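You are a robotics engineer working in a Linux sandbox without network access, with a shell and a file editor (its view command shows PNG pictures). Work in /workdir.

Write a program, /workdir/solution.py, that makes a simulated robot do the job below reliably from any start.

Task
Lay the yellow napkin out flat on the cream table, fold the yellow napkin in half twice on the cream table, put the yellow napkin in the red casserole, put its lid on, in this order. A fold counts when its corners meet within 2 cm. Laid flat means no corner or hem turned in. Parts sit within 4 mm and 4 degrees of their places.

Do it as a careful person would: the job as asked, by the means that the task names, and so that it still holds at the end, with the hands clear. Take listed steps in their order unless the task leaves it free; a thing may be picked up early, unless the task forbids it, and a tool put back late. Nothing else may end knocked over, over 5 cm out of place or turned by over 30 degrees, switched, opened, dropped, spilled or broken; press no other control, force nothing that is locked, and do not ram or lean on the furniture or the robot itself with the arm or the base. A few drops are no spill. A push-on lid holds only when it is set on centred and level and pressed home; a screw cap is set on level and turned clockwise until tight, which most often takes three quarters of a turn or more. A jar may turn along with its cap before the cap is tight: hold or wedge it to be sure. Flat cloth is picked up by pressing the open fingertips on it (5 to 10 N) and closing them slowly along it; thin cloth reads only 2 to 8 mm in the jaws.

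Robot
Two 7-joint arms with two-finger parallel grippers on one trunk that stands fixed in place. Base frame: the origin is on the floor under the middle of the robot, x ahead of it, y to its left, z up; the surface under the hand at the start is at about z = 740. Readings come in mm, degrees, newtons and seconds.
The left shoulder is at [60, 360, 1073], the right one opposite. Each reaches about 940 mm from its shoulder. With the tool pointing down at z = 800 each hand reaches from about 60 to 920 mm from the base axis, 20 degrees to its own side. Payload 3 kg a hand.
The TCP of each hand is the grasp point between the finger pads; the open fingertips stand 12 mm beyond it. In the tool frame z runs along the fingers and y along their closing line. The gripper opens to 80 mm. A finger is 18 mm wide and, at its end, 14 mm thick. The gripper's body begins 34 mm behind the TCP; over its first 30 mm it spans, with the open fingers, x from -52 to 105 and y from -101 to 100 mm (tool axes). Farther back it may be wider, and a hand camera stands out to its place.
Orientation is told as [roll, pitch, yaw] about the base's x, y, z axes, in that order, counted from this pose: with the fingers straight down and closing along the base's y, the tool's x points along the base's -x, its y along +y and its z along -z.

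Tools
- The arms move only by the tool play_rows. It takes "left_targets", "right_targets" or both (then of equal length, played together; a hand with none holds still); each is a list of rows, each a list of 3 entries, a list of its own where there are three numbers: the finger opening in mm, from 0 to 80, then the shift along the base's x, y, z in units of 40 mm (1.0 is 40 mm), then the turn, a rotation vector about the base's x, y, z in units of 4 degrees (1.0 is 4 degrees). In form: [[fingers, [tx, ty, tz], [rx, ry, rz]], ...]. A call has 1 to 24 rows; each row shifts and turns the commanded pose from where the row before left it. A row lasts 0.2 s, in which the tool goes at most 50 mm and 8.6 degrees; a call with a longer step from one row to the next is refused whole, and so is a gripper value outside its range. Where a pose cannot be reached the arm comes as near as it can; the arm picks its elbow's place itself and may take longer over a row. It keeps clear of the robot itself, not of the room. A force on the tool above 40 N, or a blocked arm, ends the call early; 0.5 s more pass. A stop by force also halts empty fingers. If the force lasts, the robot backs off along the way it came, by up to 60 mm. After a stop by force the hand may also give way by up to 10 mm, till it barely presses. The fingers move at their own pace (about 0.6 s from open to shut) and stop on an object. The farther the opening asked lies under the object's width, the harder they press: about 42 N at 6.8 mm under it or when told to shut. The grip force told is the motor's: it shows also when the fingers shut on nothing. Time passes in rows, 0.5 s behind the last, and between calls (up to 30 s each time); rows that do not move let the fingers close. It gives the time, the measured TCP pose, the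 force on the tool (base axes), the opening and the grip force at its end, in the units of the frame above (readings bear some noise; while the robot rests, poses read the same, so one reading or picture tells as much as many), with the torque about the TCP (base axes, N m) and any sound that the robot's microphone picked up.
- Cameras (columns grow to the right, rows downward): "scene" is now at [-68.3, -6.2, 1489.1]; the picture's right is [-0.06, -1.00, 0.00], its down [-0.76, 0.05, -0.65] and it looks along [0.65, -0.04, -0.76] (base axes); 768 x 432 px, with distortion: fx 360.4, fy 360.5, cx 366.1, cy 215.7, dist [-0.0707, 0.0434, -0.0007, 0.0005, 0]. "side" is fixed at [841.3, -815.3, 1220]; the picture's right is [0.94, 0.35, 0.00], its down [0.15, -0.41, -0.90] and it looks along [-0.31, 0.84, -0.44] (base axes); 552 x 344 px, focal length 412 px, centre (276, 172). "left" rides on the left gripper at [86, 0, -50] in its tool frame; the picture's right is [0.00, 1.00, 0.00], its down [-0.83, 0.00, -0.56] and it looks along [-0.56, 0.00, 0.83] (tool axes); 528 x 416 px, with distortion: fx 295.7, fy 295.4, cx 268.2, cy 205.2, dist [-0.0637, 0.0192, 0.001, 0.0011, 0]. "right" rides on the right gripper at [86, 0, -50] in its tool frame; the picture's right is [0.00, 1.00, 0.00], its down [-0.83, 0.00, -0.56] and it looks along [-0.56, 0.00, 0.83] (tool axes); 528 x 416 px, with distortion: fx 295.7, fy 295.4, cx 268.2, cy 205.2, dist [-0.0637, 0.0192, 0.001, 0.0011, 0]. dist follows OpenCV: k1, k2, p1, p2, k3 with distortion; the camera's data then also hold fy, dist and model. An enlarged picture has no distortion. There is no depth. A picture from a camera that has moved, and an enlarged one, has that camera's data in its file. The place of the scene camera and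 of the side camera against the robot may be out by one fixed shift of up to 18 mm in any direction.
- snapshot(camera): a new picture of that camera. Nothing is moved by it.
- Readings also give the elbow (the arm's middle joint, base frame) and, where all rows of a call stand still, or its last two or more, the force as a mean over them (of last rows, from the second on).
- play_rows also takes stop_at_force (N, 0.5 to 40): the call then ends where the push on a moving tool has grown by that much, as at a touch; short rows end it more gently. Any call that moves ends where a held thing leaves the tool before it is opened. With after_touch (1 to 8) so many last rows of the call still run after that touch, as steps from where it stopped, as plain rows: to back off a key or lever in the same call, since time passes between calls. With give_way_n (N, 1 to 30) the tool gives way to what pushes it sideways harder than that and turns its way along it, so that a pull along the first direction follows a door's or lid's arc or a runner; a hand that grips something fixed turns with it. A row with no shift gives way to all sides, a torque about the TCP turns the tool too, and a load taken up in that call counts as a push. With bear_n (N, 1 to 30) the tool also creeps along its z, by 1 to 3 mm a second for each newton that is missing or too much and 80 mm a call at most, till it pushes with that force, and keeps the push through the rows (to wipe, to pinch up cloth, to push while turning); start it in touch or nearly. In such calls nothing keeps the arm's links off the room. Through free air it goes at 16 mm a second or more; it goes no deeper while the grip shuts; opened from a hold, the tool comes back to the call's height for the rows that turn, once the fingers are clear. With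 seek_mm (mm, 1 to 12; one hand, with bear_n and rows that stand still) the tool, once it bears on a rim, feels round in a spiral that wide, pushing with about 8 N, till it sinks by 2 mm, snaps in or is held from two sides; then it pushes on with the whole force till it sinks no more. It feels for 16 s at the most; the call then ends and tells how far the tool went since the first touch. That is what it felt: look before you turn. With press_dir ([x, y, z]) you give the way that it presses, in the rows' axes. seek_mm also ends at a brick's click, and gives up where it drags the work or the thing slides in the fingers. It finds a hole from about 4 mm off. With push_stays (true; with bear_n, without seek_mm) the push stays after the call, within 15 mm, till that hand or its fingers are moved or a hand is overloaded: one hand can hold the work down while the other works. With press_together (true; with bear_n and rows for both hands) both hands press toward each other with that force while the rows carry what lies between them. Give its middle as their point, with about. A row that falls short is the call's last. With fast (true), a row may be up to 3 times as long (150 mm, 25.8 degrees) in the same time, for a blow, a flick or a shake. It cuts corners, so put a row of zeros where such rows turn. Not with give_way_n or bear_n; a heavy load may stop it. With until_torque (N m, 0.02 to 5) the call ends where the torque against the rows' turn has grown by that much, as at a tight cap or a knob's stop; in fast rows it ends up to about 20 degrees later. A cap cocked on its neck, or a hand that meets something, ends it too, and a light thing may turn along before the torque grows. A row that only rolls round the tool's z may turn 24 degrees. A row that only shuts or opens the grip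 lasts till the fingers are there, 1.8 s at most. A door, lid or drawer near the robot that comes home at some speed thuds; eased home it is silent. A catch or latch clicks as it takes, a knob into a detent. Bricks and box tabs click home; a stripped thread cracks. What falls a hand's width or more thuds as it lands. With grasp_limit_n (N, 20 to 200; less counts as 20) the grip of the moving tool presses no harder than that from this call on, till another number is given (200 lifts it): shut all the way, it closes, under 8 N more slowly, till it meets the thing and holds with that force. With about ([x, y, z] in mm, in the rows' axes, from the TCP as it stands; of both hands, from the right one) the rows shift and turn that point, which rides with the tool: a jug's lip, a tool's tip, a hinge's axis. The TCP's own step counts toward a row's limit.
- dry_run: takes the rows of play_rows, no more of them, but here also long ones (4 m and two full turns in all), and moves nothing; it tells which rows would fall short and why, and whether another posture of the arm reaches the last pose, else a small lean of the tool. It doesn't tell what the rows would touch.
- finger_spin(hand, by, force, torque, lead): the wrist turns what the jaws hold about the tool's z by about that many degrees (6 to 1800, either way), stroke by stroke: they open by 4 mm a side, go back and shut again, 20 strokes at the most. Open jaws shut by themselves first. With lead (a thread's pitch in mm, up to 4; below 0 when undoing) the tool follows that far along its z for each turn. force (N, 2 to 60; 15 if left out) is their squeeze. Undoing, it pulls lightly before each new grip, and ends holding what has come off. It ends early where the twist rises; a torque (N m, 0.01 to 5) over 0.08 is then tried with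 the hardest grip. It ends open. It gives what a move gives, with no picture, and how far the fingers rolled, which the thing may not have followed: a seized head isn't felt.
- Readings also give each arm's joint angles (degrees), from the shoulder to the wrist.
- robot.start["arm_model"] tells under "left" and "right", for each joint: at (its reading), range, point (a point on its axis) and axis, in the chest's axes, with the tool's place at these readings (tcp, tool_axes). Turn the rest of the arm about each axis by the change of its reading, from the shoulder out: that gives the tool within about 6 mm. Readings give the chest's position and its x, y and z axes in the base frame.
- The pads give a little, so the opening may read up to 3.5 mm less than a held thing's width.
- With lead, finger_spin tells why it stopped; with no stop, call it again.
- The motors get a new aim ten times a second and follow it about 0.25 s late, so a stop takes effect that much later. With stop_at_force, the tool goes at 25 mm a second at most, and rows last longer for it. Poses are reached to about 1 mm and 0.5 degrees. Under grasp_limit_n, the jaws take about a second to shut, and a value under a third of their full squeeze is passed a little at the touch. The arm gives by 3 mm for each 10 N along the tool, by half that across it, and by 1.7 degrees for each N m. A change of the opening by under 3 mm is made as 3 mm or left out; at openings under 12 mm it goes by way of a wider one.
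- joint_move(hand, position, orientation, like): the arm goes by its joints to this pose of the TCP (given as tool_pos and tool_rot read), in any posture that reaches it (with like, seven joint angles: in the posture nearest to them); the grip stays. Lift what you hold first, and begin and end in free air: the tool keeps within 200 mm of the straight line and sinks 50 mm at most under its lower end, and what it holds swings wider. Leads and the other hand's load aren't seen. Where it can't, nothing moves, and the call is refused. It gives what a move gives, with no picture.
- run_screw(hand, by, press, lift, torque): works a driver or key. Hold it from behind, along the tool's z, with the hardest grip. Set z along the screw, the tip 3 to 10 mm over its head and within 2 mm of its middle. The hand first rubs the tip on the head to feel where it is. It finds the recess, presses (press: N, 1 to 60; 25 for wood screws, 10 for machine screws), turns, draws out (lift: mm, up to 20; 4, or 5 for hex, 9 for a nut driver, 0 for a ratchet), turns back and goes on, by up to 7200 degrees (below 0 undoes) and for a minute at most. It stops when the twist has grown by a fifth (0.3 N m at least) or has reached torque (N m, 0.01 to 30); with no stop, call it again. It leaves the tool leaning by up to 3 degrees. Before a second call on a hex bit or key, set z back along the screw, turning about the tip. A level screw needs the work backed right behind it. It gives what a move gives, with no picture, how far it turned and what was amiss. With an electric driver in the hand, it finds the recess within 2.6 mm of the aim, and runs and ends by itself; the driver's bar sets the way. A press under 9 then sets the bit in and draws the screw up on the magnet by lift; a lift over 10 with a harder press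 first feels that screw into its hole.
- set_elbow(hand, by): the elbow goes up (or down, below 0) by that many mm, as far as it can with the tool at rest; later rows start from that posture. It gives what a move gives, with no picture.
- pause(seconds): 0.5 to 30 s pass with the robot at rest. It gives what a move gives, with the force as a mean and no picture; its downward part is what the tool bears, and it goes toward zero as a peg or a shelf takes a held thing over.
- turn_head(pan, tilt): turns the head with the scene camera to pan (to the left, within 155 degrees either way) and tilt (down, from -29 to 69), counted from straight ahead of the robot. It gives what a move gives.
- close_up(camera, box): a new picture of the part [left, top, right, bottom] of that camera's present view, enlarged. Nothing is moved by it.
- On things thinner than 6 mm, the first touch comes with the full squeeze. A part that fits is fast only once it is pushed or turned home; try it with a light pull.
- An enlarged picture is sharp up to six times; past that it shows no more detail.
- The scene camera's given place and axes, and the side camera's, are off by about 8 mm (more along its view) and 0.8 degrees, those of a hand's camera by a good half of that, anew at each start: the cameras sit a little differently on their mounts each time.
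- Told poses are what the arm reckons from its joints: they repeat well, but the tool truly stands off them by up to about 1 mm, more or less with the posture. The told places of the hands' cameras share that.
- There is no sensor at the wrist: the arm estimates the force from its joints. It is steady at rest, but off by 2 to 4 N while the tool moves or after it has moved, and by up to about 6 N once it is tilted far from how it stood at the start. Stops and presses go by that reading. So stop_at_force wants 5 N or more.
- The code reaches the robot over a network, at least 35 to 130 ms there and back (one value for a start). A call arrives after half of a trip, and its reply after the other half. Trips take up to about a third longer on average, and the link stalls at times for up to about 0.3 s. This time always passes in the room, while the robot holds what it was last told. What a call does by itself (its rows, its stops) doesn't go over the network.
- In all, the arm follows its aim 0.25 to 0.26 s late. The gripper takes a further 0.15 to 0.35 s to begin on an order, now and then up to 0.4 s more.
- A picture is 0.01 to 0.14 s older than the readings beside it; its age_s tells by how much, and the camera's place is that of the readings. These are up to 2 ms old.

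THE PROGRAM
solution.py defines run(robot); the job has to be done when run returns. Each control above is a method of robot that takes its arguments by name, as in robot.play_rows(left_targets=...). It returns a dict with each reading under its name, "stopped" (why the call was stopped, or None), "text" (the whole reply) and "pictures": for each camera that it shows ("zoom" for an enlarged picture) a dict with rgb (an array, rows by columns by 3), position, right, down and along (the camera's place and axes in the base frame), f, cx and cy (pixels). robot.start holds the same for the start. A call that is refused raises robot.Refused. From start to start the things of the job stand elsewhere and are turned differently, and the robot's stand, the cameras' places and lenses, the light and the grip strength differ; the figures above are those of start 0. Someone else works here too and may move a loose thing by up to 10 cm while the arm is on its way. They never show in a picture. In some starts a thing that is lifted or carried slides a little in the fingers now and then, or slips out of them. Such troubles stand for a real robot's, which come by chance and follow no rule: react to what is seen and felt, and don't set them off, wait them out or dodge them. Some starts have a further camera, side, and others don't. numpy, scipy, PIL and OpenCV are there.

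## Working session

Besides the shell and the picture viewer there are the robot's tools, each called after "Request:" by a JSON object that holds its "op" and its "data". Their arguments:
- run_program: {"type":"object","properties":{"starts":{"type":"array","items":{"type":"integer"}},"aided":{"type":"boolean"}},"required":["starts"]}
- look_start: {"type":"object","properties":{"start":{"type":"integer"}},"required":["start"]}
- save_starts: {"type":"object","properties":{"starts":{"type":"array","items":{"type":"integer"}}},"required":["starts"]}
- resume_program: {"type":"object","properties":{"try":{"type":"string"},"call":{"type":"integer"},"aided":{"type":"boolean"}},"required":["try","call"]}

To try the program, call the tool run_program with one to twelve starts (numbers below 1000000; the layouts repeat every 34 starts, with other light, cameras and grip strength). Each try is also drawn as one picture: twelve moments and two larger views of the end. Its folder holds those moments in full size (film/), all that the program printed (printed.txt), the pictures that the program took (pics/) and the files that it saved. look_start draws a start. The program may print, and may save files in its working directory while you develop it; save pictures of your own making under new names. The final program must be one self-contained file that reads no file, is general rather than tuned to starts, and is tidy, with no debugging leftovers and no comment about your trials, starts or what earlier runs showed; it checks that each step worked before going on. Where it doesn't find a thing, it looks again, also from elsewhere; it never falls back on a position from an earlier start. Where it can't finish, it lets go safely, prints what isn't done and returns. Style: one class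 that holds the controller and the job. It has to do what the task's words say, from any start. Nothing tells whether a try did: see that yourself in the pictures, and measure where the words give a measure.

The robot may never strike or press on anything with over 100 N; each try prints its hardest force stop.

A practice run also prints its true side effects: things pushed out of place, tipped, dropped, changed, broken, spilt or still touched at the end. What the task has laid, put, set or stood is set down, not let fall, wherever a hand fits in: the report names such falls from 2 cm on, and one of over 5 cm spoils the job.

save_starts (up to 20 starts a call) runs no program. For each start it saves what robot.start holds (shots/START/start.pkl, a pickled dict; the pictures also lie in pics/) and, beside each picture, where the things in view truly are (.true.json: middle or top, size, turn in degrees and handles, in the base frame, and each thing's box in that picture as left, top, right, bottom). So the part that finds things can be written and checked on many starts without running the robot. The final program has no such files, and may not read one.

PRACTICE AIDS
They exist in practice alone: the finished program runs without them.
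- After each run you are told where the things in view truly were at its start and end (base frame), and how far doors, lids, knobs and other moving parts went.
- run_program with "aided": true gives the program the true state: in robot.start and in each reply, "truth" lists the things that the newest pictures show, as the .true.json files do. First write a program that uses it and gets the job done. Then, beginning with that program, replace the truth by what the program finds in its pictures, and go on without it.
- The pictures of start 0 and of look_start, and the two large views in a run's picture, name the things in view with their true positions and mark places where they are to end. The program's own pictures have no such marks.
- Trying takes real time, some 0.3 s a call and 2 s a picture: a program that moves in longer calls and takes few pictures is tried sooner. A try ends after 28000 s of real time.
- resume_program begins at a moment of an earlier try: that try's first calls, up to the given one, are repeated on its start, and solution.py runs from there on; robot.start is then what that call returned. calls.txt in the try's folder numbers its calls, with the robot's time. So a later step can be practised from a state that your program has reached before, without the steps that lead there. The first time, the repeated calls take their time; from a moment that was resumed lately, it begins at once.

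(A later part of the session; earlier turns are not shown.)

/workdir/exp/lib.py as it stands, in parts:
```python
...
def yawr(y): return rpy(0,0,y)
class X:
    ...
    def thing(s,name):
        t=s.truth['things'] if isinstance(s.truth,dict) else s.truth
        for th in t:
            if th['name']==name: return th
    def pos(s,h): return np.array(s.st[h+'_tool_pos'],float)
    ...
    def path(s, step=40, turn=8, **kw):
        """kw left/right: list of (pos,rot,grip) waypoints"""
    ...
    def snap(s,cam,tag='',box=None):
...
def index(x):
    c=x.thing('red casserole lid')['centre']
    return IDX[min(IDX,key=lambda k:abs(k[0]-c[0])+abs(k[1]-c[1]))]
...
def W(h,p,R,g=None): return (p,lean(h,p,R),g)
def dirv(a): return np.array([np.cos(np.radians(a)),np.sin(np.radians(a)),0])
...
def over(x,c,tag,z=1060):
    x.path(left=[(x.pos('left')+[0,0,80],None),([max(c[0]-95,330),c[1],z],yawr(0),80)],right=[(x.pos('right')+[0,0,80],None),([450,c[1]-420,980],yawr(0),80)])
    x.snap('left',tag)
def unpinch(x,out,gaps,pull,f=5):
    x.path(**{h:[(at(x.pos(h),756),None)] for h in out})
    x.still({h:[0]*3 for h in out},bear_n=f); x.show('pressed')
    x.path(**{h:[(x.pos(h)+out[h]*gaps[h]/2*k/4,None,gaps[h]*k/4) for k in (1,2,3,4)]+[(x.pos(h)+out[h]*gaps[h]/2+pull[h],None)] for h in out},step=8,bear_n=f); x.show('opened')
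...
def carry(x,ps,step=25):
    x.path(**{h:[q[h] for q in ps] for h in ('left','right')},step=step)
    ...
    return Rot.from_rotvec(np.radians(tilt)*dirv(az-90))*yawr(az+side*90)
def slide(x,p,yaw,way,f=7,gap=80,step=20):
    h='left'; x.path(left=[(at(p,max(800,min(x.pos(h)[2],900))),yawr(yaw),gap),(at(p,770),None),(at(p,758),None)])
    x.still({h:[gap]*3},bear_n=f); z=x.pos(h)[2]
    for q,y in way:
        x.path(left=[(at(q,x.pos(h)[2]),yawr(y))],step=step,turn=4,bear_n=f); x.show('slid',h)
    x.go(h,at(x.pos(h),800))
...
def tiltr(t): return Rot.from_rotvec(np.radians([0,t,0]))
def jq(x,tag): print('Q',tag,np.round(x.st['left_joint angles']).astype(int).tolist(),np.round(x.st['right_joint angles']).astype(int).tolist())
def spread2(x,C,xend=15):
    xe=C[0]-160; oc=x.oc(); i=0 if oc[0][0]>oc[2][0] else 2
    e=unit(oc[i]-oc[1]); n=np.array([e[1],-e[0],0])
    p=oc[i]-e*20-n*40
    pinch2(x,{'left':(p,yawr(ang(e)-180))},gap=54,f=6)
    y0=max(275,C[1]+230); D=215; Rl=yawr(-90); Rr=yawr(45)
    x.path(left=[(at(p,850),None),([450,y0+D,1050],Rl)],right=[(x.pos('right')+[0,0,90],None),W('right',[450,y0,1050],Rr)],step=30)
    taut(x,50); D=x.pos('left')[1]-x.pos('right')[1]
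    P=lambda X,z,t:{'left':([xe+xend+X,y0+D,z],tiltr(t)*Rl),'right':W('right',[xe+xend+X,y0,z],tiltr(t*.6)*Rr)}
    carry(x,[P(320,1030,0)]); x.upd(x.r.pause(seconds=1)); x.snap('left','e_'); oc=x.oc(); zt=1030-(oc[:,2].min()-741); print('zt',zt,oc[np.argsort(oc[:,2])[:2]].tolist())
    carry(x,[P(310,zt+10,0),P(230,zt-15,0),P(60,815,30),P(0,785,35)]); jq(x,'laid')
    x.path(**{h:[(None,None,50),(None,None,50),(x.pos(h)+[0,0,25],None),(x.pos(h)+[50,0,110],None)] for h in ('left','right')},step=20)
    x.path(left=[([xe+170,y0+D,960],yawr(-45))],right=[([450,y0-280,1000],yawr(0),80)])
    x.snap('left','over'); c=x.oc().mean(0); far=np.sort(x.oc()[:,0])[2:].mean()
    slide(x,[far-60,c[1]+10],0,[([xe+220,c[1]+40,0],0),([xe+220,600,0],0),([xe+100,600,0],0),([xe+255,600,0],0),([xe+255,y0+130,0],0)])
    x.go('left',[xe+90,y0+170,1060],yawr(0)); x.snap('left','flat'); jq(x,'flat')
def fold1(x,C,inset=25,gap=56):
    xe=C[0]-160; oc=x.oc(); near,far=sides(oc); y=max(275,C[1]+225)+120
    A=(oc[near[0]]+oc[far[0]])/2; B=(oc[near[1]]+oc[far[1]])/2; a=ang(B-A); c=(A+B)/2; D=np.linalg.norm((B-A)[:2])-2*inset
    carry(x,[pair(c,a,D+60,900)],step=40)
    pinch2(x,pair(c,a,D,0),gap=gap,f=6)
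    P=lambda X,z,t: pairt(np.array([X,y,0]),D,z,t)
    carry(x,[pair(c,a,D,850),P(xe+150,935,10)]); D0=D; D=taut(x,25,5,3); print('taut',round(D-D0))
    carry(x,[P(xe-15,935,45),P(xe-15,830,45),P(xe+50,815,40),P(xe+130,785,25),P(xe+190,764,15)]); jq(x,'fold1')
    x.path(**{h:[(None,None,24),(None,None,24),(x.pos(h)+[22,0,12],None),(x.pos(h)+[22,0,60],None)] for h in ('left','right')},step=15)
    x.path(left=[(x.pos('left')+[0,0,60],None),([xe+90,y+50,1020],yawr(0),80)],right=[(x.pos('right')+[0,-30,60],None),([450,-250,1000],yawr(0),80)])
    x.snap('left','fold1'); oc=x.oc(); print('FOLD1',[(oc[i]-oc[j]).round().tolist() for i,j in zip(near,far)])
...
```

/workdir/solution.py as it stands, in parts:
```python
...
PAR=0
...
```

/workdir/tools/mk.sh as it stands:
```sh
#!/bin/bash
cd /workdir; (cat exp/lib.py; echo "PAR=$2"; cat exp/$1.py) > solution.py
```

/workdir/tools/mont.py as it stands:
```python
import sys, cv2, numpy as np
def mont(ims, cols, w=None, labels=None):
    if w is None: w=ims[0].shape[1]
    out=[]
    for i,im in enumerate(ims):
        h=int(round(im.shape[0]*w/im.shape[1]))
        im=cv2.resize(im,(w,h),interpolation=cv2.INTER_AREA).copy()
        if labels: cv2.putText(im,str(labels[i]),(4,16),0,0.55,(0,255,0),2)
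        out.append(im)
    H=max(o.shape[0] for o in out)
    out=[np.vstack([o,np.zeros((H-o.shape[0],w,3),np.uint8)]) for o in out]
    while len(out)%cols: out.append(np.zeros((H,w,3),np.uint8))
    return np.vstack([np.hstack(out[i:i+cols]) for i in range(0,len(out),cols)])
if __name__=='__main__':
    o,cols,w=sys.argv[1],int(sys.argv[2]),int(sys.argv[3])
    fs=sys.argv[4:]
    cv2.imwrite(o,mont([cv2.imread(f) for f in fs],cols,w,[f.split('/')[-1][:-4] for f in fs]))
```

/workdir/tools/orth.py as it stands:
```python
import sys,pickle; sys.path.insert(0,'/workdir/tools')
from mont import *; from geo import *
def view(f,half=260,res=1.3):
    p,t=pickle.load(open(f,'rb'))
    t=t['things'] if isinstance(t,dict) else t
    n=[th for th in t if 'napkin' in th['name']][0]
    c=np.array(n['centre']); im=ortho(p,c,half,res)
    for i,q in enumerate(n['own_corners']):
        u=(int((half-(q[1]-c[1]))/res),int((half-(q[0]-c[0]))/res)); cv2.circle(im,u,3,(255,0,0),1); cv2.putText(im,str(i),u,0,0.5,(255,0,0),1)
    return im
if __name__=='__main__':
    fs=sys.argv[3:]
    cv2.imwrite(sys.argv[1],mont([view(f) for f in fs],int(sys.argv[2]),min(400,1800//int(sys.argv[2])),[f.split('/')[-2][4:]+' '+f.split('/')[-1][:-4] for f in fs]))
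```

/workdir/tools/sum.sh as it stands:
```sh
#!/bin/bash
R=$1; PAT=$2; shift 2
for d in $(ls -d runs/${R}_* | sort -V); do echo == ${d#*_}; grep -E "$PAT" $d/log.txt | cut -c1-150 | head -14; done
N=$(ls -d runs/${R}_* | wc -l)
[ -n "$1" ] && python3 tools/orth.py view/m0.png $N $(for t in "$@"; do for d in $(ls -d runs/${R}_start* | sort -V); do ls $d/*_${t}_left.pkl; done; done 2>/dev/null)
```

View /workdir/view/m0.png

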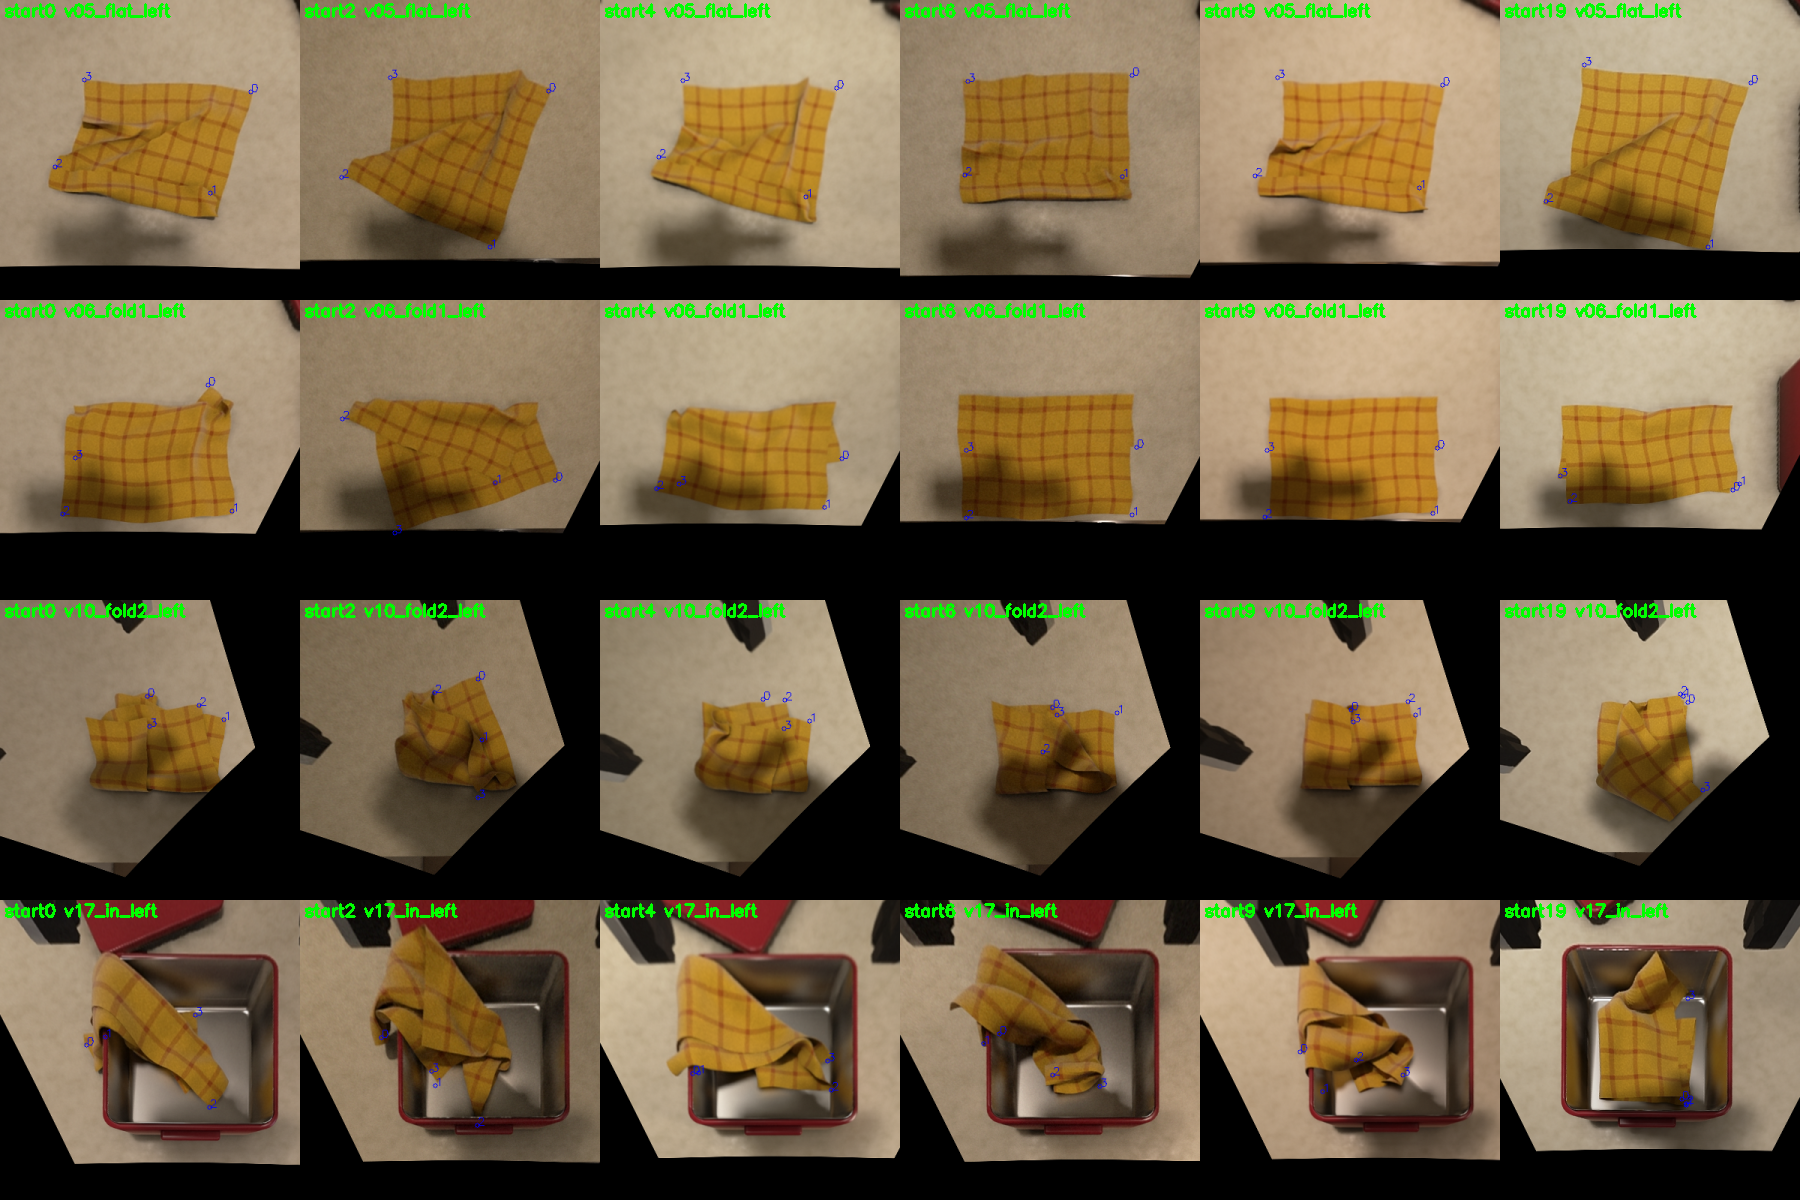

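```bash
cd /workdir; sed -n 15,31p runs/019_start2/calls.txt | tr '\n' ';'; sed -n 15,31p runs/019_start6/calls.txt | tr '\n' ';'; cat > exp/e32.py <<'EOF'
def run(robot):
    x=X(robot); x.snap('left','s'); C=np.array(x.thing('red casserole')['centre']); tl,back,pull=PAR
    y0=C[1]+240; D=x.pos('left')[1]-x.pos('right')[1]; Rl=yawr(-90); Rr=yawr(45); x1=540
    P=lambda X,z,t:{'left':([x1+X,y0+D,z],tiltr(t)*Rl),'right':W('right',[x1+X,y0,z],Rr)}
    carry(x,[P(-275,1020,35),P(-265,1003,35),P(-195,980,25),P(-20,805,0),P(10,790,tl)]); x.snap('left','air'); x.snap('scene','air',box=[130,130,330,290])
    carry(x,[P(10,775,tl),P(10-back,764,tl)],step=10); x.snap('left','touch')
    carry(x,[P(10-back,760,0)],step=10); x.snap('left','down')
    unpinch(x,{'left':dirv(0),'right':dirv(-45)},{'left':52,'right':36},{'left':np.array([pull,0,0]),'right':np.array([pull+8,-2,0])},f=6)
    over(x,[x1-70,y0+D/2],'flat')
EOF
tools/mk.sh e32 "(-25,20,35)"
```

```text
15 32.0 s snapshot;16 36.6 s play_rows;17 37.4 s play_rows;18 38.6 s play_rows;19 40.9 s play_rows;20 41.7 s play_rows;21 44.6 s play_rows;22 46.7 s play_rows;23 47.5 s play_rows;24 49.4 s play_rows;25 53.0 s play_rows;26 53.8 s play_rows;27 54.9 s play_rows;28 57.3 s play_rows;29 60.8 s play_rows;30 60.8 s snapshot;31 64.4 s play_rows;15 32.7 s snapshot;16 37.3 s play_rows;17 38.2 s play_rows;18 39.4 s play_rows;19 42.1 s play_rows;20 42.9 s play_rows;21 45.8 s play_rows;22 48.0 s play_rows;23 48.9 s play_rows;24 50.9 s play_rows;25 54.6 s play_rows;26 55.4 s play_rows;27 56.8 s play_rows;28 59.3 s play_rows;29 63.5 s play_rows;30 63.7 s snapshot;31 68.1 s play_rows;
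```

Request:
{"op": "resume_program", "data": {"try": "019_start2", "call": 23, "aided": true}}

```text
start 2: the program ran to its end; ended at 65 s after 13 calls; force stops 0; side effects: none; picture: runs/055_start2/film.png
truly, at the start (base frame, mm): yellow napkin middle [682.0, -289.0, 746.0], its own corners [[610.0, -296.0, 741.0], [518.0, -404.0, 743.0], [688.0, -223.0, 748.0], [869.0, -205.0, 749.0]], 54% lying open; cream table top [647.0, 345.0, 740.0], turned -90.0 degrees; hot box top [415.0, -20.0, 748.0], turned -90.0 degrees; red casserole lid middle [730.0, 27.0, 763.0], turned 17.0 degrees; red casserole middle [415.0, -20.0, 775.0], turned -90.0 degrees
truly, at the end (base frame, mm): yellow napkin middle [512.0, 345.0, 742.0], its own corners [[356.0, 225.0, 741.0], [599.0, 195.0, 741.0], [644.0, 475.0, 741.0], [394.0, 510.0, 741.0]], 87% lying open; cream table top [647.0, 345.0, 740.0], turned -90.0 degrees; hot box top [415.0, -20.0, 748.0], turned -90.0 degrees; red casserole lid middle [730.0, 27.0, 763.0], turned 17.0 degrees; red casserole middle [415.0, -20.0, 775.0], turned -90.0 degrees
```

```bash
cd /workdir; tools/sum.sh 055 "snap|NOTE|STOP"; python3 tools/mont.py view/m0.png 3 500 runs/055_start2/v*.png
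```

```text
== start2
  snap 1 s left [[388, 203, 800], [415, 224, 1025], [411, 482, 1022], [397, 483, 794]] top 1053.0 open 0.15
  snap 2 air left [[314, 211, 741], [565, 223, 764], [573, 481, 770], [323, 495, 741]] top 793.0 open 0.86
  snap 3 air scene [[314, 211, 741], [565, 223, 764], [572, 482, 770], [323, 495, 741]] top 793.0 open 0.86
  snap 4 touch left [[314, 211, 741], [546, 221, 741], [552, 482, 749], [325, 496, 741]] top 766.0 open 0.81
  snap 5 down left [[313, 211, 741], [548, 220, 741], [546, 484, 742], [325, 496, 741]] top 762.0 open 0.8
  snap 6 flat left [[356, 225, 741], [599, 195, 741], [644, 475, 741], [394, 510, 741]] top 763.0 open 0.87
```

View /workdir/view/m0.png

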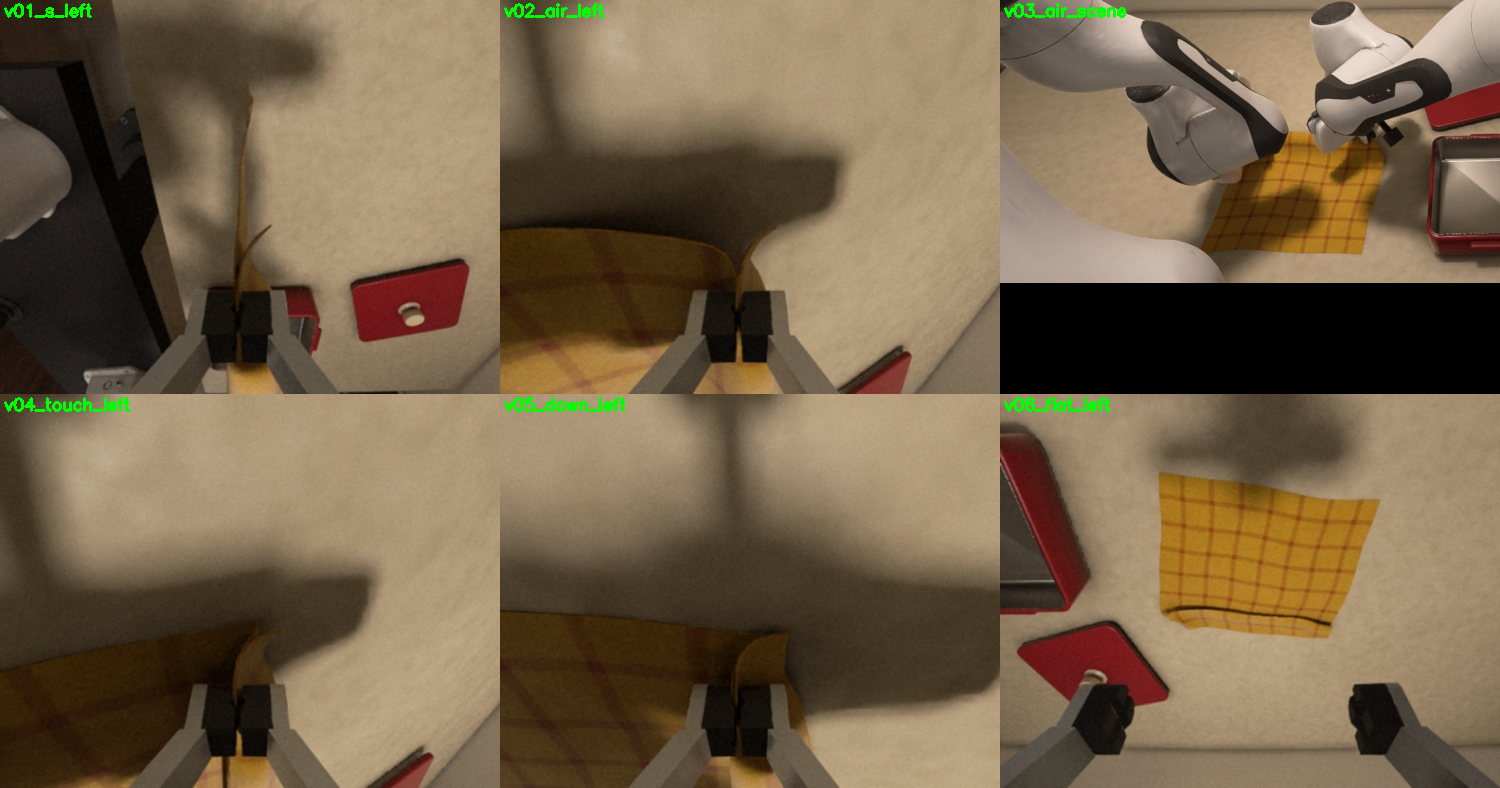

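```bash
cd /workdir; cat > exp/e32.py <<'EOF'
def run(robot):
    x=X(robot); x.snap('left','s'); C=np.array(x.thing('red casserole')['centre']); tl,back,pull=PAR
    y0=C[1]+240; D=x.pos('left')[1]-x.pos('right')[1]; Rl=yawr(-90); Rr=yawr(45); x1=540
    P=lambda X,z,t:{'left':([x1+X,y0+D,z],tiltr(t)*Rl),'right':W('right',[x1+X,y0,z],Rr)}
    carry(x,[P(-275,1020,35),P(-265,1003,35),P(-195,980,25),P(-40,805,0),P(-15,785,tl),P(0,775,tl)]); x.snap('left','air')
    carry(x,[P(-back,764,tl)],step=10); x.snap('left','touch')
    carry(x,[P(4-back,759,0)],step=10); x.snap('left','down')
    unpinch(x,{'left':dirv(0),'right':dirv(-45)},{'left':52,'right':36},{'left':np.array([pull,0,0]),'right':np.array([pull+8,-2,0])},f=6)
    over(x,[x1-70,y0+D/2],'flat')
EOF
tools/mk.sh e32 "(-25,0,35)"
```

```text
(no output)
```

Request:
{"op": "resume_program", "data": {"try": "019_start2", "call": 23, "aided": true}}

```text
start 2: the program ran to its end; ended at 65 s after 13 calls; force stops 0; side effects: none; picture: runs/056_start2/film.png
truly, at the start (base frame, mm): yellow napkin middle [682.0, -289.0, 746.0], its own corners [[610.0, -296.0, 741.0], [518.0, -404.0, 743.0], [688.0, -223.0, 748.0], [869.0, -205.0, 749.0]], 54% lying open; cream table top [647.0, 345.0, 740.0], turned -90.0 degrees; hot box top [415.0, -20.0, 748.0], turned -90.0 degrees; red casserole lid middle [730.0, 27.0, 763.0], turned 17.0 degrees; red casserole middle [415.0, -20.0, 775.0], turned -90.0 degrees
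truly, at the end (base frame, mm): yellow napkin middle [493.0, 340.0, 741.0], its own corners [[344.0, 204.0, 741.0], [628.0, 190.0, 741.0], [639.0, 484.0, 741.0], [345.0, 488.0, 741.0]], 100% lying open; cream table top [647.0, 345.0, 740.0], turned -90.0 degrees; hot box top [415.0, -20.0, 748.0], turned -90.0 degrees; red casserole lid middle [730.0, 27.0, 763.0], turned 17.0 degrees; red casserole middle [415.0, -20.0, 775.0], turned -90.0 degrees
```

Request:
{"op": "resume_program", "data": {"try": "019_start6", "call": 23, "aided": true}}

```text
start 6: the program ran to its end; ended at 69 s after 13 calls; force stops 1, the hardest at 40 N; side effects: none; picture: runs/057_start6/film.png
truly, at the start (base frame, mm): yellow napkin middle [674.0, -274.0, 746.0], its own corners [[599.0, -276.0, 741.0], [495.0, -367.0, 745.0], [691.0, -209.0, 753.0], [870.0, -220.0, 750.0]], 51% lying open; cream table top [647.0, 345.0, 740.0], turned -90.0 degrees; hot box top [415.0, -20.0, 748.0], turned -90.0 degrees; red casserole lid middle [753.0, 4.0, 763.0], turned -112.0 degrees; red casserole middle [415.0, -20.0, 775.0], turned -90.0 degrees
truly, at the end (base frame, mm): yellow napkin middle [488.0, 338.0, 742.0], its own corners [[341.0, 199.0, 741.0], [629.0, 193.0, 741.0], [635.0, 474.0, 741.0], [342.0, 486.0, 741.0]], 95% lying open; cream table top [647.0, 345.0, 740.0], turned -90.0 degrees; hot box top [415.0, -20.0, 748.0], turned -90.0 degrees; red casserole lid middle [753.0, 4.0, 763.0], turned -112.0 degrees; red casserole middle [415.0, -20.0, 775.0], turned -90.0 degrees
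```

```bash
cd /workdir; tools/sum.sh 056 "snap|NOTE|STOP"; tools/sum.sh 057 "snap|NOTE|STOP"; python3 tools/mont.py view/m0.png 4 400 runs/056_start2/v0[2-9]*.png runs/057_start6/v0[2-9]*.png
```

```text
== start2
  snap 1 s left [[388, 203, 800], [415, 224, 1025], [411, 482, 1022], [397, 483, 794]] top 1053.0 open 0.15
  snap 2 air left [[307, 203, 741], [555, 223, 749], [562, 482, 755], [310, 490, 741]] top 778.0 open 0.87
  snap 3 touch left [[307, 203, 741], [556, 223, 741], [563, 482, 748], [310, 490, 741]] top 767.0 open 0.88
  snap 4 down left [[307, 203, 741], [564, 219, 741], [561, 485, 741], [309, 490, 741]] top 760.0 open 0.91
  snap 5 flat left [[344, 204, 741], [628, 190, 741], [639, 484, 741], [345, 488, 741]] top 748.0 open 1.0
== start6
  snap 1 s left [[388, 200, 800], [414, 224, 1025], [412, 480, 1023], [403, 483, 794]] top 1053.0 open 0.15
  snap 2 air left [[302, 206, 741], [554, 223, 750], [562, 481, 756], [313, 491, 741]] top 779.0 open 0.86
  snap 3 touch left [[302, 206, 741], [557, 222, 741], [564, 479, 751], [313, 491, 741]] top 767.0 open 0.87
  snap 4 down left [[302, 206, 741], [563, 219, 741], [560, 482, 741], [313, 491, 741]] top 763.0 open 0.87
STOP 61 stopped in row 1 (left hand): the force on the tool passed its limit at 40 N (the readings are from after the stop); the commanded
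  snap 5 flat left [[341, 199, 741], [629, 193, 741], [635, 474, 741], [342, 486, 741]] top 756.0 open 0.95
```

View /workdir/view/m0.png

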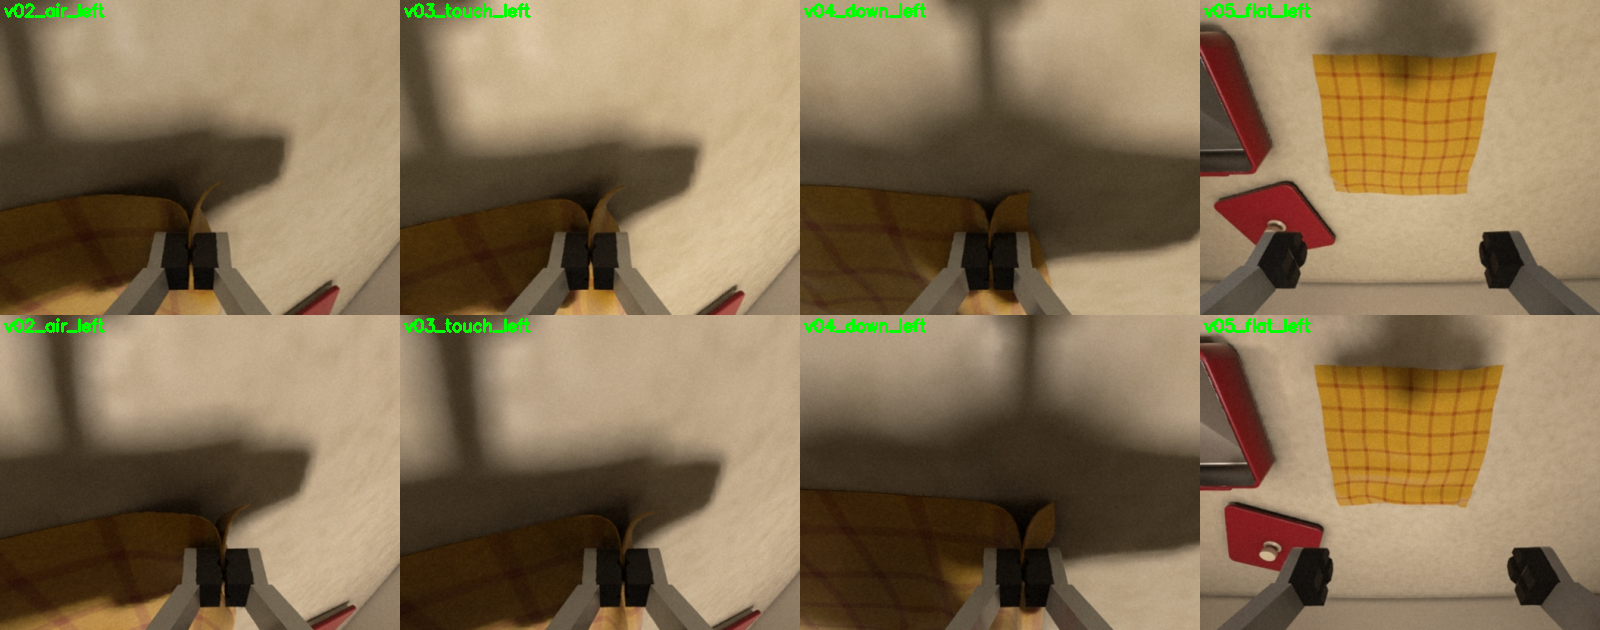

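```bash
cd /workdir; python3 - <<'EOF'
s=open('exp/lib.py').read()
s=s.replace("def slide(x,p,yaw,way,f=7,","def slide(x,p,yaw,way,f=5.5,")
a=s.index("    P=lambda X,z,t:{'left':([xe+xend+X"); b=s.index("def fold1(x,C")
s=s[:a]+'''    x1=530; tl=-25; pull=25
    P=lambda X,z,t:{'left':([x1+X,y0+D,z],tiltr(t)*Rl),'right':W('right',[x1+X,y0,z],Rr)}
    carry(x,[P(-275,1020,35),P(-265,1003,35),P(-195,980,25),P(-40,805,0),P(-15,785,tl),P(0,775,tl)])
    carry(x,[P(0,764,tl),P(4,759,0)],step=10)
    unpinch(x,{'left':dirv(0),'right':dirv(-45)},{'left':52,'right':36},{'left':np.array([pull,0,0]),'right':np.array([pull+8,-2,0])},f=4)
    x.path(left=[(x.pos('left')+[0,0,80],None),([370,y0+150,1060],yawr(0),80)],right=[(x.pos('right')+[0,0,80],None),([450,y0-280,1000],yawr(0),80)])
    x.snap('left','flat'); jq(x,'flat')
'''+s[b:]
open('exp/lib.py','w').write(s)
EOF
tools/mk.sh e31 0
```

```text
(no output)
```

Request:
{"op": "run_program", "data": {"starts": [0,2,4,6,9,19], "aided": true}}

```text
start 0: the program ran to its end; ended at 196 s after 100 calls; force stops 0; side effects: none; picture: runs/058_start0/film.png
truly, at the start (base frame, mm): yellow napkin middle [601.0, -295.0, 746.0], its own corners [[530.0, -298.0, 741.0], [427.0, -397.0, 742.0], [607.0, -229.0, 748.0], [794.0, -228.0, 749.0]], 53% lying open; cream table top [647.0, 345.0, 740.0], turned -90.0 degrees; hot box top [415.0, -20.0, 748.0], turned -90.0 degrees; red casserole lid middle [736.0, 67.0, 763.0], turned 24.0 degrees; red casserole middle [415.0, -20.0, 775.0], turned -90.0 degrees
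truly, at the end (base frame, mm): yellow napkin middle [440.0, -25.0, 753.0], its own corners [[370.0, -87.0, 749.0], [365.0, -84.0, 750.0], [383.0, -104.0, 757.0], [371.0, -89.0, 749.0]], 28% lying open; cream table top [647.0, 345.0, 740.0], turned -90.0 degrees; hot box top [415.0, -20.0, 748.0], turned -90.0 degrees; red casserole lid middle [736.0, 67.0, 763.0], turned 24.0 degrees; red casserole middle [415.0, -20.0, 775.0], turned -90.0 degrees

start 2: the program ran to its end; ended at 174 s after 90 calls; force stops 0; side effects: none; picture: runs/058_start2/film.png
truly, at the start (base frame, mm): yellow napkin middle [682.0, -289.0, 746.0], its own corners [[610.0, -296.0, 741.0], [518.0, -404.0, 743.0], [688.0, -223.0, 748.0], [869.0, -205.0, 749.0]], 54% lying open; cream table top [647.0, 345.0, 740.0], turned -90.0 degrees; hot box top [415.0, -20.0, 748.0], turned -90.0 degrees; red casserole lid middle [730.0, 27.0, 763.0], turned 17.0 degrees; red casserole middle [415.0, -20.0, 775.0], turned -90.0 degrees
truly, at the end (base frame, mm): yellow napkin middle [437.0, -28.0, 756.0], its own corners [[352.0, -83.0, 749.0], [383.0, -87.0, 753.0], [357.0, -65.0, 749.0], [379.0, -110.0, 749.0]], 27% lying open; cream table top [647.0, 345.0, 740.0], turned -90.0 degrees; hot box top [415.0, -20.0, 748.0], turned -90.0 degrees; red casserole lid middle [730.0, 27.0, 763.0], turned 17.0 degrees; red casserole middle [415.0, -20.0, 775.0], turned -90.0 degrees

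start 4: the program ran to its end; ended at 190 s after 95 calls; force stops 0; side effects: none; picture: runs/058_start4/film.png
truly, at the start (base frame, mm): yellow napkin middle [685.0, -290.0, 745.0], its own corners [[603.0, -281.0, 741.0], [506.0, -381.0, 743.0], [699.0, -228.0, 743.0], [880.0, -236.0, 755.0]], 53% lying open; cream table top [647.0, 345.0, 740.0], turned -90.0 degrees; hot box top [415.0, -20.0, 748.0], turned -90.0 degrees; red casserole lid middle [742.0, 46.0, 763.0], turned -30.0 degrees; red casserole middle [415.0, -20.0, 775.0], turned -90.0 degrees
truly, at the end (base frame, mm): yellow napkin middle [438.0, -24.0, 754.0], its own corners [[363.0, -87.0, 751.0], [367.0, -84.0, 752.0], [371.0, -96.0, 749.0], [364.0, -89.0, 751.0]], 28% lying open; cream table top [647.0, 345.0, 740.0], turned -90.0 degrees; hot box top [415.0, -20.0, 748.0], turned -90.0 degrees; red casserole lid middle [742.0, 46.0, 763.0], turned -30.0 degrees; red casserole middle [415.0, -20.0, 775.0], turned -90.0 degrees

start 6: the program ran to its end; ended at 195 s after 90 calls; force stops 0; side effects: none; picture: runs/058_start6/film.png
truly, at the start (base frame, mm): yellow napkin middle [674.0, -274.0, 746.0], its own corners [[599.0, -276.0, 741.0], [495.0, -367.0, 745.0], [691.0, -209.0, 753.0], [870.0, -220.0, 750.0]], 51% lying open; cream table top [647.0, 345.0, 740.0], turned -90.0 degrees; hot box top [415.0, -20.0, 748.0], turned -90.0 degrees; red casserole lid middle [753.0, 4.0, 763.0], turned -112.0 degrees; red casserole middle [415.0, -20.0, 775.0], turned -90.0 degrees
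truly, at the end (base frame, mm): yellow napkin middle [401.0, -15.0, 769.0], its own corners [[401.0, -56.0, 796.0], [460.0, -62.0, 757.0], [373.0, 28.0, 792.0], [424.0, 46.0, 815.0]], 20% lying open; cream table top [647.0, 345.0, 740.0], turned -90.0 degrees; hot box top [415.0, -20.0, 748.0], turned -90.0 degrees; red casserole lid middle [753.0, 4.0, 763.0], turned -112.0 degrees; red casserole middle [415.0, -20.0, 775.0], turned -90.0 degrees

start 9: the program ran to its end; ended at 176 s after 84 calls; force stops 0; side effects: none; picture: runs/058_start9/film.png
truly, at the start (base frame, mm): yellow napkin middle [649.0, -285.0, 746.0], its own corners [[574.0, -272.0, 741.0], [458.0, -346.0, 743.0], [669.0, -223.0, 750.0], [851.0, -261.0, 750.0]], 53% lying open; cream table top [647.0, 345.0, 740.0], turned -90.0 degrees; hot box top [415.0, -20.0, 748.0], turned -90.0 degrees; red casserole lid middle [769.0, 87.0, 763.0], turned 63.0 degrees; red casserole middle [415.0, -20.0, 775.0], turned -90.0 degrees
truly, at the end (base frame, mm): yellow napkin middle [442.0, -32.0, 759.0], its own corners [[372.0, -83.0, 749.0], [355.0, -63.0, 749.0], [390.0, -115.0, 764.0], [362.0, -73.0, 749.0]], 28% lying open; cream table top [647.0, 345.0, 740.0], turned -90.0 degrees; hot box top [415.0, -20.0, 748.0], turned -90.0 degrees; red casserole lid middle [769.0, 87.0, 763.0], turned 63.0 degrees; red casserole middle [415.0, -20.0, 775.0], turned -90.0 degrees

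start 19: the program ran to its end; ended at 183 s after 84 calls; force stops 0; side effects: none; picture: runs/058_start19/film.png
truly, at the start (base frame, mm): yellow napkin middle [650.0, -206.0, 746.0], its own corners [[580.0, -203.0, 741.0], [462.0, -276.0, 741.0], [662.0, -143.0, 743.0], [852.0, -167.0, 749.0]], 54% lying open; cream table top [647.0, 445.0, 740.0], turned -90.0 degrees; hot box top [415.0, 80.0, 748.0], turned -90.0 degrees; red casserole lid middle [795.0, 153.0, 763.0], turned 128.0 degrees; red casserole middle [415.0, 80.0, 775.0], turned -90.0 degrees
truly, at the end (base frame, mm): yellow napkin middle [437.0, 75.0, 756.0], its own corners [[365.0, 9.0, 750.0], [369.0, 13.0, 752.0], [374.0, 4.0, 749.0], [371.0, 5.0, 749.0]], 26% lying open; cream table top [647.0, 445.0, 740.0], turned -90.0 degrees; hot box top [415.0, 80.0, 748.0], turned -90.0 degrees; red casserole lid middle [795.0, 153.0, 763.0], turned 128.0 degrees; red casserole middle [415.0, 80.0, 775.0], turned -90.0 degrees
```

```bash
cd /workdir; tools/sum.sh 058 "flat left|FOLD|spread|EXC|STOP|NOTE|strip a|^taut [0-9-]" flat fold1 fold2 in
```

```text
== start0
NOTE 68 right hand : row 8 (row 8: the arm is stretched; short by 0.0 mm and 0.0 degrees)
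  snap 3 flat left [[320, 249, 742], [605, 242, 741], [609, 536, 741], [312, 537, 741]] top 747.0 open 0.99
taut 7
FOLD1 [[7.0, 1.0, 3.0], [0.0, -1.0, 0.0]]
strip angle -13.7 over 23
strip angle -0.5 over 33
FOLD2 8
spread 28
== start2
NOTE 60 right hand : row 9 (row 9: the arm is stretched; short by 5.0 mm and 0.0 degrees)
  snap 3 flat left [[317, 273, 741], [605, 252, 741], [617, 539, 741], [390, 547, 741]] top 772.0 open 0.88
taut 20
FOLD1 [[12.0, -29.0, 0.0], [-46.0, -31.0, 0.0]]
strip angle -7.6 over 26
strip angle -0.5 over 34
FOLD2 49
spread 50
== start4
NOTE 66 right hand : row 9 (row 9: the arm is stretched; short by 6.0 mm and 0.0 degrees)
  snap 3 flat left [[307, 267, 741], [594, 246, 741], [619, 537, 741], [327, 554, 751]] top 751.0 open 0.99
taut 9
FOLD1 [[1.0, -4.0, 0.0], [5.0, -3.0, 10.0]]
strip angle -1.8 over 26
strip angle -0.5 over 34
FOLD2 8
spread 13
== start6
NOTE 66 right hand : row 9 (row 9: the arm is stretched; short by 4.0 mm and 0.0 degrees)
  snap 3 flat left [[306, 263, 741], [596, 254, 741], [558, 533, 741], [328, 514, 767]] top 767.0 open 0.88
taut 16
FOLD1 [[2.0, 14.0, 2.0], [35.0, 23.0, -9.0]]
strip angle -8.1 over 26
strip angle -0.8 over 34
FOLD2 51
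spread 130
== start9
NOTE 63 right hand : row 9 (row 9: the arm is stretched; short by 7.0 mm and 0.0 degrees)
  snap 3 flat left [[306, 258, 748], [597, 246, 741], [562, 530, 741], [342, 515, 781]] top 781.0 open 0.9
taut 8
FOLD1 [[-1.0, 15.0, 2.0], [34.0, 24.0, -9.0]]
strip angle -0.2 over 31
FOLD2 45
spread 64
== start19
  snap 3 flat left [[316, 300, 741], [606, 287, 741], [618, 582, 741], [324, 588, 749]] top 749.0 open 0.99
taut 10
NOTE 100 right hand : row 4 (row 4: the arm is stretched; short by 4.0 mm and 0.0 degrees)
FOLD1 [[2.0, -7.0, 1.0], [1.0, -2.0, 7.0]]
strip angle -2.1 over 29
FOLD2 11
spread 11
```

View /workdir/view/m0.png

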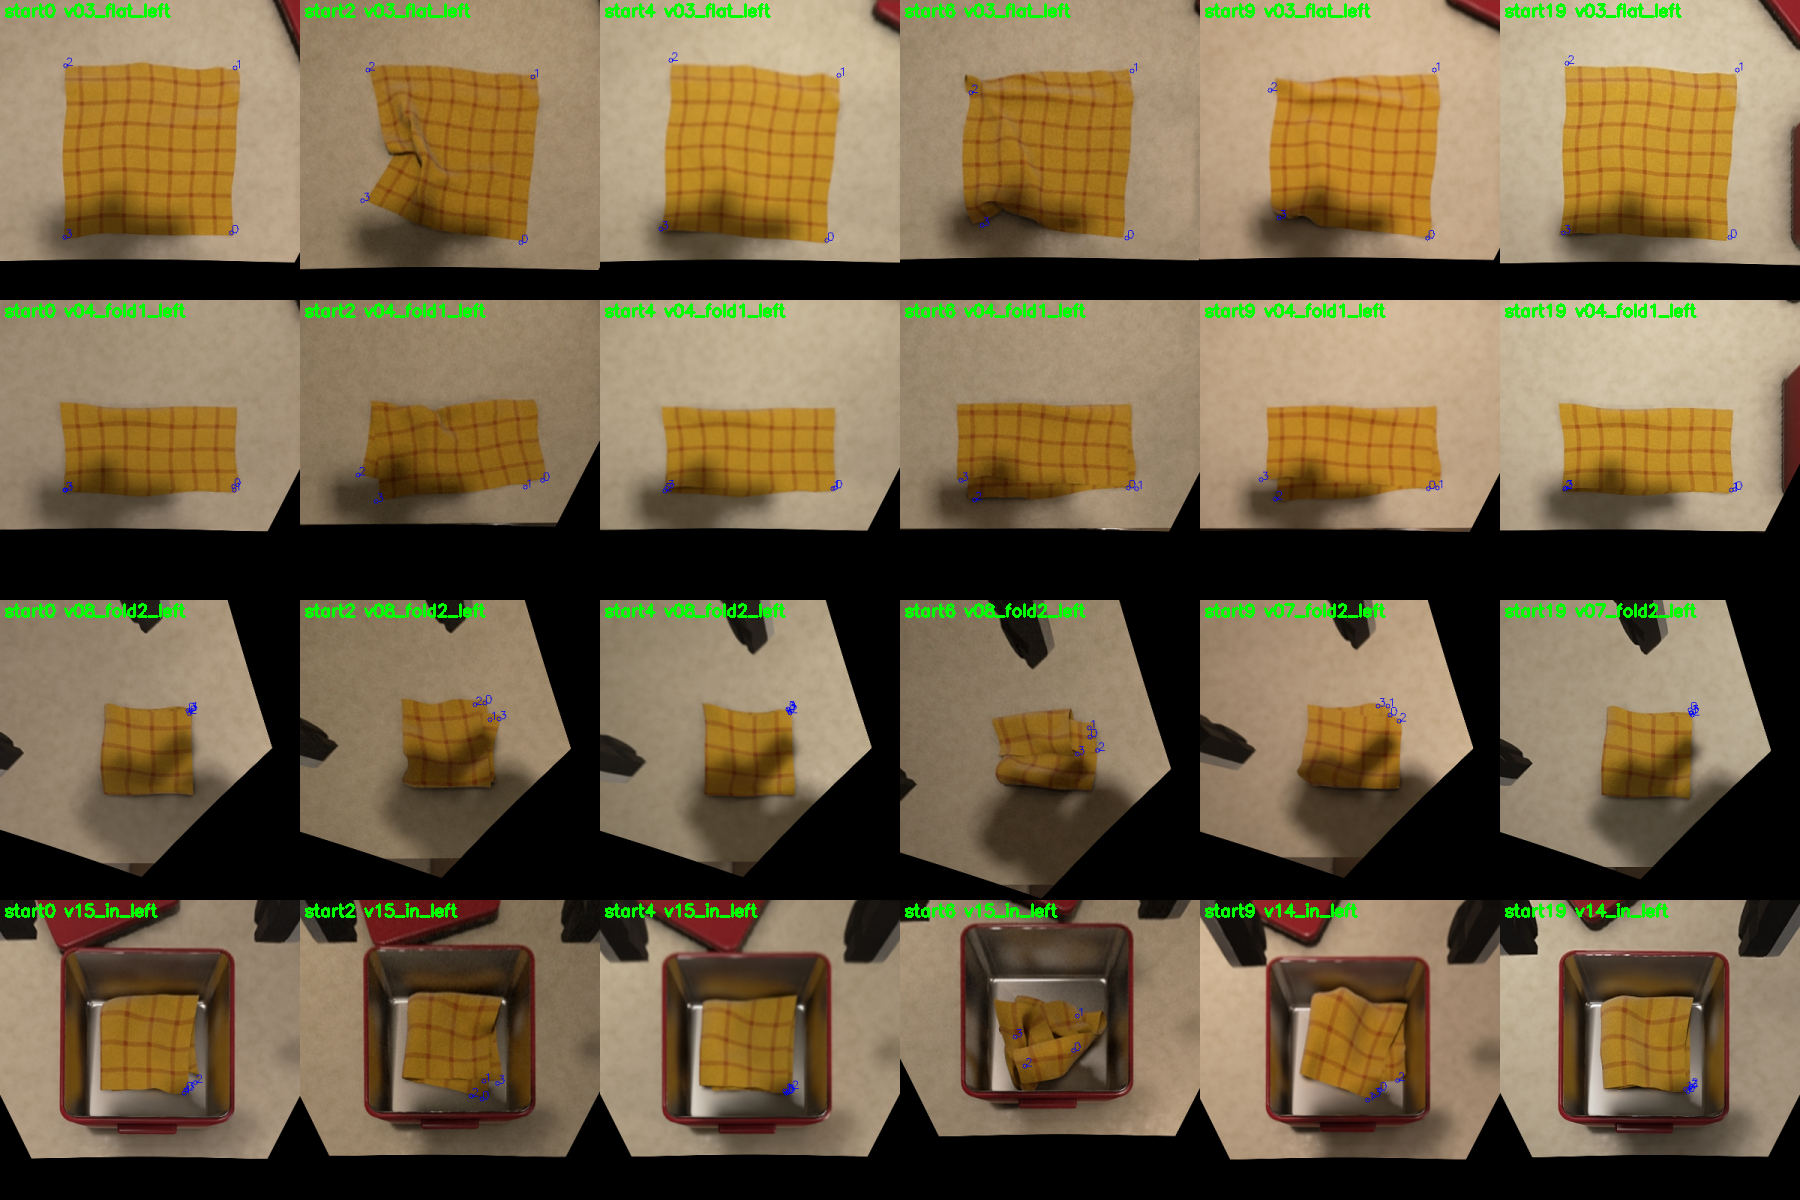

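```bash
cd /workdir; for k in 2 6 9; do sed -n 15,31p runs/058_start$k/calls.txt | tr '\n' ';' | sed 's/ s play_rows//g'; echo; done; cat > exp/e32.py <<'EOF'
def run(robot):
    x=X(robot); x.snap('left','s'); C=np.array(x.thing('red casserole')['centre'])
    y0=x.pos('right')[1]; D=x.pos('left')[1]-x.pos('right')[1]; Rl=yawr(-90); Rr=yawr(45); x1=530; tl=-25; pull=25
    P=lambda X,z,t:{'left':([x1+X,y0+D,z],tiltr(t)*Rl),'right':W('right',[x1+X,y0,z],Rr)}
    for i,p in enumerate([P(-275,1020,35),P(-265,1003,35),P(-195,980,25),P(-120,895,12),P(-40,805,0)]):
        carry(x,[p]); x.snap('left','p%d'%i)
    carry(x,[P(-15,785,tl),P(0,775,tl)])
    carry(x,[P(0,764,tl),P(4,759,0)],step=10); x.snap('left','down')
    unpinch(x,{'left':dirv(0),'right':dirv(-45)},{'left':52,'right':36},{'left':np.array([pull,0,0]),'right':np.array([pull+8,-2,0])},f=4)
    x.path(left=[(x.pos('left')+[0,0,80],None),([370,y0+150,1060],yawr(0),80)],right=[(x.pos('right')+[0,0,80],None),([450,y0-280,1000],yawr(0),80)])
    x.snap('left','flat'); jq(x,'flat')
EOF
tools/mk.sh e32 0
```

```text
15 31.8 s snapshot;16 36.4;17 37.1;18 38.3;19 40.7;20 41.5;21 44.4;22 46.7;23 47.4;24 52.8;25 54.0;26 55.7;27 56.5;28 57.6;29 60.0;30 63.5;31 63.6 s snapshot;
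15 35.0 s snapshot;16 39.7;17 40.6;18 41.9;19 45.3;20 46.1;21 49.0;22 51.4;23 52.3;24 57.7;25 59.0;26 60.9;27 62.0;28 63.2;29 65.7;30 69.9;31 70.1 s snapshot;
15 33.0 s snapshot;16 37.7;17 38.5;18 39.8;19 42.4;20 43.4;21 46.3;22 48.8;23 49.6;24 55.0;25 56.3;26 58.1;27 58.9;28 60.2;29 62.6;30 66.9;31 67.1 s snapshot;
```

Request:
{"op": "resume_program", "data": {"try": "058_start9", "call": 23, "aided": true}}

```text
start 9: the program ran to its end; ended at 70 s after 19 calls; force stops 0; side effects: none; picture: runs/059_start9/film.png
truly, at the start (base frame, mm): yellow napkin middle [649.0, -285.0, 746.0], its own corners [[574.0, -272.0, 741.0], [458.0, -346.0, 743.0], [669.0, -223.0, 750.0], [851.0, -261.0, 750.0]], 53% lying open; cream table top [647.0, 345.0, 740.0], turned -90.0 degrees; hot box top [415.0, -20.0, 748.0], turned -90.0 degrees; red casserole lid middle [769.0, 87.0, 763.0], turned 63.0 degrees; red casserole middle [415.0, -20.0, 775.0], turned -90.0 degrees
truly, at the end (base frame, mm): yellow napkin middle [464.0, 393.0, 743.0], its own corners [[308.0, 268.0, 742.0], [592.0, 247.0, 741.0], [557.0, 532.0, 741.0], [365.0, 550.0, 741.0]], 86% lying open; cream table top [647.0, 345.0, 740.0], turned -90.0 degrees; hot box top [415.0, -20.0, 748.0], turned -90.0 degrees; red casserole lid middle [769.0, 87.0, 763.0], turned 63.0 degrees; red casserole middle [415.0, -20.0, 775.0], turned -90.0 degrees
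```

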